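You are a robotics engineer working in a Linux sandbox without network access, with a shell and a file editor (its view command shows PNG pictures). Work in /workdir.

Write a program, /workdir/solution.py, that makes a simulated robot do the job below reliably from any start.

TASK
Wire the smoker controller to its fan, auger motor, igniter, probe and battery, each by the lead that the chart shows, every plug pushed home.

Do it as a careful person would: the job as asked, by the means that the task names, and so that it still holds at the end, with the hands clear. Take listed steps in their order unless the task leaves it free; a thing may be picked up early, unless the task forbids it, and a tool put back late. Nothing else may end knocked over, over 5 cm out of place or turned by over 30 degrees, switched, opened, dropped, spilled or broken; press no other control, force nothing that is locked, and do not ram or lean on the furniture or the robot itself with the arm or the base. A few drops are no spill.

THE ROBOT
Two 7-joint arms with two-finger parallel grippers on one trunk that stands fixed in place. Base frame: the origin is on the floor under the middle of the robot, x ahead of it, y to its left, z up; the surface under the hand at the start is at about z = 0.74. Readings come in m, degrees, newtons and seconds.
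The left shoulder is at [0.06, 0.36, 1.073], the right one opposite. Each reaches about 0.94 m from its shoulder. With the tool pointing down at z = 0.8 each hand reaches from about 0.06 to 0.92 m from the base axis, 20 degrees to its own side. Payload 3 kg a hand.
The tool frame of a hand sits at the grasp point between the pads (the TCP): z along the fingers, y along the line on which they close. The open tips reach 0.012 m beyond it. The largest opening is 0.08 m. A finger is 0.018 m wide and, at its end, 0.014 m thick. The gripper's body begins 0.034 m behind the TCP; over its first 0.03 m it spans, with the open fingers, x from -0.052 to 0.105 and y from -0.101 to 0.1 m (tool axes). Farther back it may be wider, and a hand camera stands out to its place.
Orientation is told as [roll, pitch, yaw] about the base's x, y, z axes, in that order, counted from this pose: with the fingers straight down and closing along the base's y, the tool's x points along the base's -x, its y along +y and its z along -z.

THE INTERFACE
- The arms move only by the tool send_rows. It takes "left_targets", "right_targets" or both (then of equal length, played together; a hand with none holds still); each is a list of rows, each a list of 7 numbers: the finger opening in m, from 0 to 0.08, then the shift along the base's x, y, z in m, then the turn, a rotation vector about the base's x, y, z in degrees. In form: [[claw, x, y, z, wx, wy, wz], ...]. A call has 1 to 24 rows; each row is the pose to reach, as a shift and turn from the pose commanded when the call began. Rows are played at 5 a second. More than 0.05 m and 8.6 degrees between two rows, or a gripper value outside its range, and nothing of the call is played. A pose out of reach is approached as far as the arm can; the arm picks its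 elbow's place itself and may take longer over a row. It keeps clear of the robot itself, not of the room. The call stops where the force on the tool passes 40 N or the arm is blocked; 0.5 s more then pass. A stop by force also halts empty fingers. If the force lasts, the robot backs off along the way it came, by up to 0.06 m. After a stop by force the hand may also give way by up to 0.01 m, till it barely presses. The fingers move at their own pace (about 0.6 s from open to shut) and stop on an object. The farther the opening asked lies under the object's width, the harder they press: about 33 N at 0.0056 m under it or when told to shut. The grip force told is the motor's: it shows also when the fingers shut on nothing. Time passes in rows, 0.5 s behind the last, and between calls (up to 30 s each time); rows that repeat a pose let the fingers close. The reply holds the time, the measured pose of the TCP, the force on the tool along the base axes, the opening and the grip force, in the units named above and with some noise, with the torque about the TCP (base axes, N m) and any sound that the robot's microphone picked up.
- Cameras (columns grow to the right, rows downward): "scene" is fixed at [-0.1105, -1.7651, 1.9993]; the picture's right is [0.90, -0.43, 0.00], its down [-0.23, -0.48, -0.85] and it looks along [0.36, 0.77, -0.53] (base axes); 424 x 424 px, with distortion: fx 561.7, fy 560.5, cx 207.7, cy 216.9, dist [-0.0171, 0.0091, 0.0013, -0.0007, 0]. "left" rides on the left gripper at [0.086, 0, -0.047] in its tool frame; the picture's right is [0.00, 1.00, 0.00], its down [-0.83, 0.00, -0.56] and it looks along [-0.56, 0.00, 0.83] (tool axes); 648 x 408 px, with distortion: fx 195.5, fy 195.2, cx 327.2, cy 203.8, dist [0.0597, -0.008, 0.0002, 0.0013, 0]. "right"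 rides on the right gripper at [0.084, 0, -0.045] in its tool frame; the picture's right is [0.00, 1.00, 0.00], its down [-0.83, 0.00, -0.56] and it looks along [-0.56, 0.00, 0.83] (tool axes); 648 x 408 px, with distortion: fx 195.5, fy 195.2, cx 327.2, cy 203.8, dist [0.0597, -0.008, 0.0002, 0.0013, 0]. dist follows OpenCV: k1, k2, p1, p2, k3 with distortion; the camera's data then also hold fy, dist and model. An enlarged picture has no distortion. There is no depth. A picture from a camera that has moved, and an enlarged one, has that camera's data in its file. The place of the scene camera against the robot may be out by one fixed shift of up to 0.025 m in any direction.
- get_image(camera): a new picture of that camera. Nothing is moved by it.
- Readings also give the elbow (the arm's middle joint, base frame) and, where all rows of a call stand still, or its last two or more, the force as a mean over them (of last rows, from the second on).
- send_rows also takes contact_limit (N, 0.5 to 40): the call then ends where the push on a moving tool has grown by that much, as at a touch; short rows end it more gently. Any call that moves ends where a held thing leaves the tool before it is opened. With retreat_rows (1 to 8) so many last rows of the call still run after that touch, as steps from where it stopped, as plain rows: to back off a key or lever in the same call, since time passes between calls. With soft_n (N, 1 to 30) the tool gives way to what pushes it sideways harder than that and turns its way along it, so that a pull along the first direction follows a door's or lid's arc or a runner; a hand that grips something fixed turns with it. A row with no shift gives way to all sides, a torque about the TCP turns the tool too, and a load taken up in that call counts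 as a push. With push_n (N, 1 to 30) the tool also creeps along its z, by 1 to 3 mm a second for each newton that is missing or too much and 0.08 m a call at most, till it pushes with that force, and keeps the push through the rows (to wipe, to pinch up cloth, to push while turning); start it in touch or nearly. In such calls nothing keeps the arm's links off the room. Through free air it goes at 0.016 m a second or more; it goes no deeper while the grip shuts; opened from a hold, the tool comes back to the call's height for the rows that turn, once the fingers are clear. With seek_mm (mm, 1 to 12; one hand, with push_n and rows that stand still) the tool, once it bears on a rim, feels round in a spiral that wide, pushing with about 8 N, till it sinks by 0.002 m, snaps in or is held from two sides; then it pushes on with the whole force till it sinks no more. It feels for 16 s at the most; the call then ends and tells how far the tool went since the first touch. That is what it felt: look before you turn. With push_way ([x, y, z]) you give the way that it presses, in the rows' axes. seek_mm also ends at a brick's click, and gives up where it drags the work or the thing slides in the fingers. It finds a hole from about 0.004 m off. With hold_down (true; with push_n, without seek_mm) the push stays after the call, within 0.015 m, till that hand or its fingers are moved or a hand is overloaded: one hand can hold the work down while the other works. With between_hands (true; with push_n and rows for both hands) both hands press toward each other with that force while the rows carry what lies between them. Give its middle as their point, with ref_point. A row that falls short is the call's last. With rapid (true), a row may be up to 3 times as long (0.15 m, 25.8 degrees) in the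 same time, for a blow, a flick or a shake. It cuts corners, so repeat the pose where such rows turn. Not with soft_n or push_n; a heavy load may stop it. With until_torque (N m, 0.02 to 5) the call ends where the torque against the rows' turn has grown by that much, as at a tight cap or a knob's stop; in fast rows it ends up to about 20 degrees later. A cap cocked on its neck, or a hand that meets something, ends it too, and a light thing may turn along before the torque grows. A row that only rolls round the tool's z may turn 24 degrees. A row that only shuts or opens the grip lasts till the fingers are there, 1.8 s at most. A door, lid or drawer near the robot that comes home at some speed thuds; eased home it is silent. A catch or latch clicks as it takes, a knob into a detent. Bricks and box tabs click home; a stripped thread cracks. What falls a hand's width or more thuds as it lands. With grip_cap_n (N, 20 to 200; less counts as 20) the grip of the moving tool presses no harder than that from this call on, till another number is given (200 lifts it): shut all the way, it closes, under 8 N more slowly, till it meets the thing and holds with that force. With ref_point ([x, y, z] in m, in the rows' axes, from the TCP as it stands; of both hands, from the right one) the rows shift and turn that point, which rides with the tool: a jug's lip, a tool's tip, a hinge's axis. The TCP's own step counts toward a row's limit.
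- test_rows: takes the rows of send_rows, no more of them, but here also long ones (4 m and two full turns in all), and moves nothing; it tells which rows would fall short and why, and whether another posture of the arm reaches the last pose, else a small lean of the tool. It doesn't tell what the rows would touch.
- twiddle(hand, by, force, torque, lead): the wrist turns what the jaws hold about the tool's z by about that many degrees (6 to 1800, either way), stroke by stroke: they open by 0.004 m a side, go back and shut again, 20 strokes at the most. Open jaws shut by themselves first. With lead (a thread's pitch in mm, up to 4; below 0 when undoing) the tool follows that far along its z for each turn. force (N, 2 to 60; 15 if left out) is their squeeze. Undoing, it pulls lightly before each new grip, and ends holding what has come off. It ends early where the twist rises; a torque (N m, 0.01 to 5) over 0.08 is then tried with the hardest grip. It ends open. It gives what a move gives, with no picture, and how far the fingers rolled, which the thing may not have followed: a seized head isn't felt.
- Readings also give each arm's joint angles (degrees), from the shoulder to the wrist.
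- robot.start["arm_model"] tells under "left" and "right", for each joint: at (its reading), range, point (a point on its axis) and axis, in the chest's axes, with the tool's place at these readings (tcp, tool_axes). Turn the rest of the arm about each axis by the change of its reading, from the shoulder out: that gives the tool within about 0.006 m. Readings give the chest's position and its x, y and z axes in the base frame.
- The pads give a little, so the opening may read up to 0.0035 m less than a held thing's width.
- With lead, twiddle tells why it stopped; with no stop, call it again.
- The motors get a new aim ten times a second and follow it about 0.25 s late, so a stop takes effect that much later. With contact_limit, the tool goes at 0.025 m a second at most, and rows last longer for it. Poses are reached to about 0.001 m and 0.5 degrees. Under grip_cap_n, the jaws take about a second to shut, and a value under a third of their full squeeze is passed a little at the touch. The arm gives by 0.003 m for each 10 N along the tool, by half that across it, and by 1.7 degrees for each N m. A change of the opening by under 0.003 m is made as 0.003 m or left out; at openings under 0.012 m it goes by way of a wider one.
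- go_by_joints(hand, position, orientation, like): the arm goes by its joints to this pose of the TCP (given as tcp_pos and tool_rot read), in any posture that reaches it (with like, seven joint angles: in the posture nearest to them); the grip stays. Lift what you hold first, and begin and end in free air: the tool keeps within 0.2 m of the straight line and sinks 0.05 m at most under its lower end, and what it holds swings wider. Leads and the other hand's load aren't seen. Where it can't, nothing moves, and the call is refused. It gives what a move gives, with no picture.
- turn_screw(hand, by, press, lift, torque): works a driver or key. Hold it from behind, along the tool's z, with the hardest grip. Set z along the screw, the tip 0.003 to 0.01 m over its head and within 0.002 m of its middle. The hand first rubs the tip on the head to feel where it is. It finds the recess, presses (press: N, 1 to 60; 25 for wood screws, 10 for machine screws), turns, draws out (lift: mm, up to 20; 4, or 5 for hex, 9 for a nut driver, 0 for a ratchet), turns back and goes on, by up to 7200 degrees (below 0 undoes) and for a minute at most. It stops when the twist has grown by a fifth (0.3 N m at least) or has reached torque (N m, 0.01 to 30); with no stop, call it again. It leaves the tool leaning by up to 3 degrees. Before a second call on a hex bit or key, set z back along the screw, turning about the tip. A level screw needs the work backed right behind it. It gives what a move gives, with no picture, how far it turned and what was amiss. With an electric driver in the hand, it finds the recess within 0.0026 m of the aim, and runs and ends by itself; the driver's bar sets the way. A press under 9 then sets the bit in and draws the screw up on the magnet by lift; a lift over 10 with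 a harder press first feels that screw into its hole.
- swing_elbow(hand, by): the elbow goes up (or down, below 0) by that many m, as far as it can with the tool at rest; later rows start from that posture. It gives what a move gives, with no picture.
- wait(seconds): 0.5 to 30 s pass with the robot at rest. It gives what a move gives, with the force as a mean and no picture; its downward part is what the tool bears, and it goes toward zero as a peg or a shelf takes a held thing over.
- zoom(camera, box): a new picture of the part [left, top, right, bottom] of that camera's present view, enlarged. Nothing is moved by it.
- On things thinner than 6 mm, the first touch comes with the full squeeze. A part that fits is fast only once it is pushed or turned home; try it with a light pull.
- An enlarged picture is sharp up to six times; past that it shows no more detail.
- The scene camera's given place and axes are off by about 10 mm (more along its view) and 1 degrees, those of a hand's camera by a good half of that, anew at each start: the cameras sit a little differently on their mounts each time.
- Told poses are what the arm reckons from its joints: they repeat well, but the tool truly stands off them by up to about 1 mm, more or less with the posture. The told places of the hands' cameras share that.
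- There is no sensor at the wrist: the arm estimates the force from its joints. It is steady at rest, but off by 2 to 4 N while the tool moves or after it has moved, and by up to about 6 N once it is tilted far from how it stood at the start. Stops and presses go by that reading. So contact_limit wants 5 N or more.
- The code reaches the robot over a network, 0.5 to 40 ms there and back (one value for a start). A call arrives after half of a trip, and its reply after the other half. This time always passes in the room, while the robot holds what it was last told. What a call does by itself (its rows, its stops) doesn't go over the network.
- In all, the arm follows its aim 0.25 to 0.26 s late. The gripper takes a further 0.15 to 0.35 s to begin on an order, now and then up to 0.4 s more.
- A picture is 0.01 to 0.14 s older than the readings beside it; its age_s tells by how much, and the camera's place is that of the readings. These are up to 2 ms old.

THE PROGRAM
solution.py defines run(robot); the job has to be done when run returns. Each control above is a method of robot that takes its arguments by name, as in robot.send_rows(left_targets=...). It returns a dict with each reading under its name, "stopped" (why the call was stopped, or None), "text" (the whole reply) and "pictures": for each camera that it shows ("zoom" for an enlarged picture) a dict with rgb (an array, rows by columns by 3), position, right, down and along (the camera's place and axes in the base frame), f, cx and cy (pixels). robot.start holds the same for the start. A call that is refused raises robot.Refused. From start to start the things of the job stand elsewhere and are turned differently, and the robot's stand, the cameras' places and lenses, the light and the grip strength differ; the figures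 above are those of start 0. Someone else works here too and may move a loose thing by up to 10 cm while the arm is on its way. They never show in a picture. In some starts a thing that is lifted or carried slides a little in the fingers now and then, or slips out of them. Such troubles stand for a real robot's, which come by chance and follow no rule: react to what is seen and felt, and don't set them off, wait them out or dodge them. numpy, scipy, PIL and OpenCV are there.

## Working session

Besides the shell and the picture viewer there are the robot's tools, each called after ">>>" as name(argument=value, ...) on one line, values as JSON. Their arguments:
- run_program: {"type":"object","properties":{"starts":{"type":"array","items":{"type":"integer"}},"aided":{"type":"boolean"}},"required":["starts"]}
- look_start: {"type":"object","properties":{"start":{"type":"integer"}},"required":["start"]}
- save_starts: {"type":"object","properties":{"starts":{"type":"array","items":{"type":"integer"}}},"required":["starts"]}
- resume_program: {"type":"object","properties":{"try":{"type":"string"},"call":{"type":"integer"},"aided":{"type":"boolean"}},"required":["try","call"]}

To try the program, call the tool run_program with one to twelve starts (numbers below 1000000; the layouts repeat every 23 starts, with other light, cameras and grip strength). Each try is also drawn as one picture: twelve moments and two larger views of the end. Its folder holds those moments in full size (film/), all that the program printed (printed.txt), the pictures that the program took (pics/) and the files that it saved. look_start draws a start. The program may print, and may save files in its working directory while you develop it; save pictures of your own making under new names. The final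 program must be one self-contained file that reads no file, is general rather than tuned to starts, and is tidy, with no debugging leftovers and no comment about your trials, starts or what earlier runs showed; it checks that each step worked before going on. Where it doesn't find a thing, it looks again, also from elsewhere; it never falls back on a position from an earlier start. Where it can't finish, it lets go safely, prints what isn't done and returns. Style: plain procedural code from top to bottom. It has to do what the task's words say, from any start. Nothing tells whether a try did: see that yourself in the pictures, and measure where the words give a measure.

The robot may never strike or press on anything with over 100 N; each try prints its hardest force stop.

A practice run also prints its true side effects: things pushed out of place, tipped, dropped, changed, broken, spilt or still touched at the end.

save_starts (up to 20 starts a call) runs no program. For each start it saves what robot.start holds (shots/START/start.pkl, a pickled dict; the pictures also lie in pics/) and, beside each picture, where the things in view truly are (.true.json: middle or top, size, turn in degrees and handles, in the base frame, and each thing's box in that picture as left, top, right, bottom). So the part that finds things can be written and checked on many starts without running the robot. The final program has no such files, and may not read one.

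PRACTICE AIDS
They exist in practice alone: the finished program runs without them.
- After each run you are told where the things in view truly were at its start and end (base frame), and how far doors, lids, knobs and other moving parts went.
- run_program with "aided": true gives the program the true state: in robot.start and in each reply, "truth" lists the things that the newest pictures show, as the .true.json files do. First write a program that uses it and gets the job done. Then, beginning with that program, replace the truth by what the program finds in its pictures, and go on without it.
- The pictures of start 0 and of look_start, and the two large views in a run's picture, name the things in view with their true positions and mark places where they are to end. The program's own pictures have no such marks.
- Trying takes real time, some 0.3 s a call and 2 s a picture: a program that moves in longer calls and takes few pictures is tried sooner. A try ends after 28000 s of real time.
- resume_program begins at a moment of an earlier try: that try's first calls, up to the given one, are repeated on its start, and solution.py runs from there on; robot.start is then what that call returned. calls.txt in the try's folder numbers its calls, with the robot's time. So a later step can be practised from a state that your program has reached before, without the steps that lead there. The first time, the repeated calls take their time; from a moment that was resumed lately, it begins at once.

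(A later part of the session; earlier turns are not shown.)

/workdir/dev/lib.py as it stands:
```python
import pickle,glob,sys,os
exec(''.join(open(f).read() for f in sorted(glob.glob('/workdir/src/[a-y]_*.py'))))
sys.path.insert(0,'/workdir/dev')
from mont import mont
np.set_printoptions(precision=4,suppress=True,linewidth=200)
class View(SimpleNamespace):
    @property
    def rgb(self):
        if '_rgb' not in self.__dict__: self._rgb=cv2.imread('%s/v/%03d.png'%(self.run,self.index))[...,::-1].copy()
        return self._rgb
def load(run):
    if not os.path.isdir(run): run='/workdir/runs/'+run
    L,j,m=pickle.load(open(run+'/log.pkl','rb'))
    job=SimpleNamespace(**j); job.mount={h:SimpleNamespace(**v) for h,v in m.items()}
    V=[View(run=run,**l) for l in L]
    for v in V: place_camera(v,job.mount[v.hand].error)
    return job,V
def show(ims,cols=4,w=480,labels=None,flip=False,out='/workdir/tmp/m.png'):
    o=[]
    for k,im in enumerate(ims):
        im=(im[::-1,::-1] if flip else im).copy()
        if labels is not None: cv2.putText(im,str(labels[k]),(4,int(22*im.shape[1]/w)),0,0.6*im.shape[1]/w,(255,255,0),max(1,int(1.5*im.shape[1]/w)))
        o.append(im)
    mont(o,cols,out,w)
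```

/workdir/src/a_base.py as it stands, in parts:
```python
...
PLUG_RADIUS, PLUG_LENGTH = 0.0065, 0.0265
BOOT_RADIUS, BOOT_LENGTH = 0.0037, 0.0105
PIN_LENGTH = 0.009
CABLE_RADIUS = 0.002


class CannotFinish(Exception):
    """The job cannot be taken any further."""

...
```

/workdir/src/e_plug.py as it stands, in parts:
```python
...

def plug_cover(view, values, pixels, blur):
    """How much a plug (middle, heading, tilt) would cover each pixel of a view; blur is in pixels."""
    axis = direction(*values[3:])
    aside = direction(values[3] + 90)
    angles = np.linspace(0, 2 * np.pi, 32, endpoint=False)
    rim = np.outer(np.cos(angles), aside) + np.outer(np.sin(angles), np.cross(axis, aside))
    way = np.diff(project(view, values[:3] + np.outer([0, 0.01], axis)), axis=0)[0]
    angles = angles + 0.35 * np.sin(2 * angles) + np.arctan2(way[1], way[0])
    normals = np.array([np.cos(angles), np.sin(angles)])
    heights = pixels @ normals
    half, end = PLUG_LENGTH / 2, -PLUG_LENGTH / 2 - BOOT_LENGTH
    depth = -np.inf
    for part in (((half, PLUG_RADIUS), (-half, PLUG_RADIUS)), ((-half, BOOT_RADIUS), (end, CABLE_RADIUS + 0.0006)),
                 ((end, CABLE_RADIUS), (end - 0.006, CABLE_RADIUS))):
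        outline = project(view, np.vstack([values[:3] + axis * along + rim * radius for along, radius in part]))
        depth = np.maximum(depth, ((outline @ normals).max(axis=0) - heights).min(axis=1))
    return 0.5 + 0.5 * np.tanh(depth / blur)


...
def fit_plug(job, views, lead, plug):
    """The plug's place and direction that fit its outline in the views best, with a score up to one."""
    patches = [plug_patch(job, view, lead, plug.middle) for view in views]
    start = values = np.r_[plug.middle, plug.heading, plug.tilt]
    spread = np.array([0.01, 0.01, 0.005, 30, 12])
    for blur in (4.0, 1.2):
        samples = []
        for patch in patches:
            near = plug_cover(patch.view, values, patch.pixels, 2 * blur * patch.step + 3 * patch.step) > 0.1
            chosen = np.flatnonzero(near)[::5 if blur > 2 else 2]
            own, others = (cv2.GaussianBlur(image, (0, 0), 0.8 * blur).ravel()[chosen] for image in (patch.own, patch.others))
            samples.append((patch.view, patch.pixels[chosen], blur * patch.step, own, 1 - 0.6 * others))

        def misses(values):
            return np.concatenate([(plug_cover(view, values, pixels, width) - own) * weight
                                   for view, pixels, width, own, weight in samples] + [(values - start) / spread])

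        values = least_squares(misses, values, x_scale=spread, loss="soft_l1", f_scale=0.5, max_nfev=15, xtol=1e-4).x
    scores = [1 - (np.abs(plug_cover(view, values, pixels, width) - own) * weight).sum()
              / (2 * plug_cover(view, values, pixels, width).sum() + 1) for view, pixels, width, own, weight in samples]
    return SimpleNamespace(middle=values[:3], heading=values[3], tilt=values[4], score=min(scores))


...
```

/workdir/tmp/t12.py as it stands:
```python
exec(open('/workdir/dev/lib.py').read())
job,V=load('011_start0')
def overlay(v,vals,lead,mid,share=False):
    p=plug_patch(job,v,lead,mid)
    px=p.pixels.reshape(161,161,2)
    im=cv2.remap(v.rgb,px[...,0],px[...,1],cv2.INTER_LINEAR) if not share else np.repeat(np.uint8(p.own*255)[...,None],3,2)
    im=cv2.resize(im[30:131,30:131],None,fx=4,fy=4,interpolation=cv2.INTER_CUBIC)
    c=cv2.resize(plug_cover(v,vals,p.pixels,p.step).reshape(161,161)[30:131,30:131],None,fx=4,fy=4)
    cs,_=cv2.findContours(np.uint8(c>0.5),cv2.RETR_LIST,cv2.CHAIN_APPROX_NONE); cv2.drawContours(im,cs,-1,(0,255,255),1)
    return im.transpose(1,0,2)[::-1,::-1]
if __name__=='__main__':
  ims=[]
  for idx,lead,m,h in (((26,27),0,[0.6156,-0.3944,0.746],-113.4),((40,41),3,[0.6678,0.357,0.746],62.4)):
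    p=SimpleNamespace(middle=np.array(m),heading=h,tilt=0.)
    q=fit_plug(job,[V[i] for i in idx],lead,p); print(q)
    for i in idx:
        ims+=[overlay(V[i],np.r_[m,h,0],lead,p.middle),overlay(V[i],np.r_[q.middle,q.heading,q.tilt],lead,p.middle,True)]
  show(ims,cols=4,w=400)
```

View /workdir/tmp/m.png

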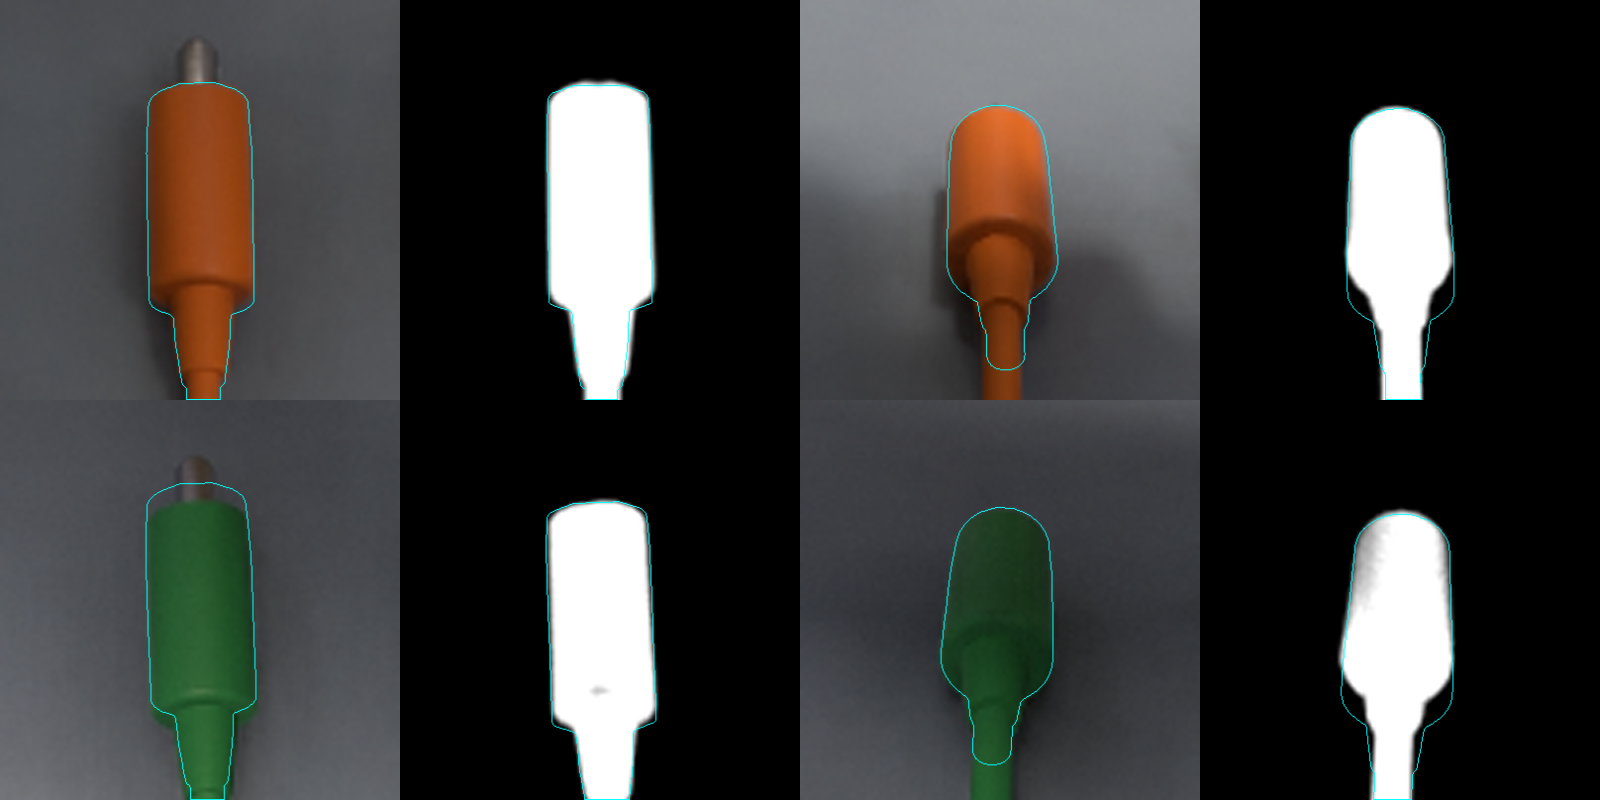

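```bash
cd /workdir; python3 - <<'E'
s=open('/workdir/src/e_plug.py').read()
old=s[s.index("    half, end = PLUG_LENGTH / 2"):s.index("        outline = project")]
s=s.replace(old,"""    depth = -np.inf
    for part in parts:
""")
s=s.replace("def plug_cover(view, values, pixels, blur):","def plug_cover(view, values, pixels, blur, parts=(PLUG_SHAPE, BOOT_SHAPE)):")
s=s.replace("2 * blur * patch.step + 3 * patch.step) > 0.1","(blur + 3) * patch.step, [PLUG_SHAPE]) > 0.1")
s=s.replace("[::5 if blur > 2 else 2]","[::3 if blur > 2 else 1]")
open('/workdir/src/e_plug.py','w').write(s)
s=open('/workdir/src/a_base.py').read()
s=s.replace("BOOT_RADIUS, BOOT_LENGTH = 0.0037, 0.0105\nPIN_LENGTH = 0.009\nCABLE_RADIUS = 0.002\n","""PIN_LENGTH = 0.009
CABLE_RADIUS = 0.002
# Outlines of a plug's body and of its boot: places along the axis from the body's middle, with radii.
PLUG_SHAPE = ((0.0132, 0.0054), (0.0122, 0.0065), (-0.0122, 0.0065), (-0.0132, 0.0054))
BOOT_SHAPE = ((-0.0132, 0.0039), (-0.024, 0.0026), (-0.03, 0.002))
""")
open('/workdir/src/a_base.py','w').write(s)
E
time python3 tmp/t12.py
```

```text
namespace(middle=array([ 0.6152, -0.3955,  0.7449]), heading=np.float64(-113.6771979046192), tilt=np.float64(3.761615334890803), score=np.float64(0.973342781758237))
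namespace(middle=array([0.6669, 0.3552, 0.7462]), heading=np.float64(62.445367977267004), tilt=np.float64(1.0000345182078234), score=np.float64(0.9602357421612426))
real	0m0.876s
user	0m1.483s
sys	0m0.060s
```

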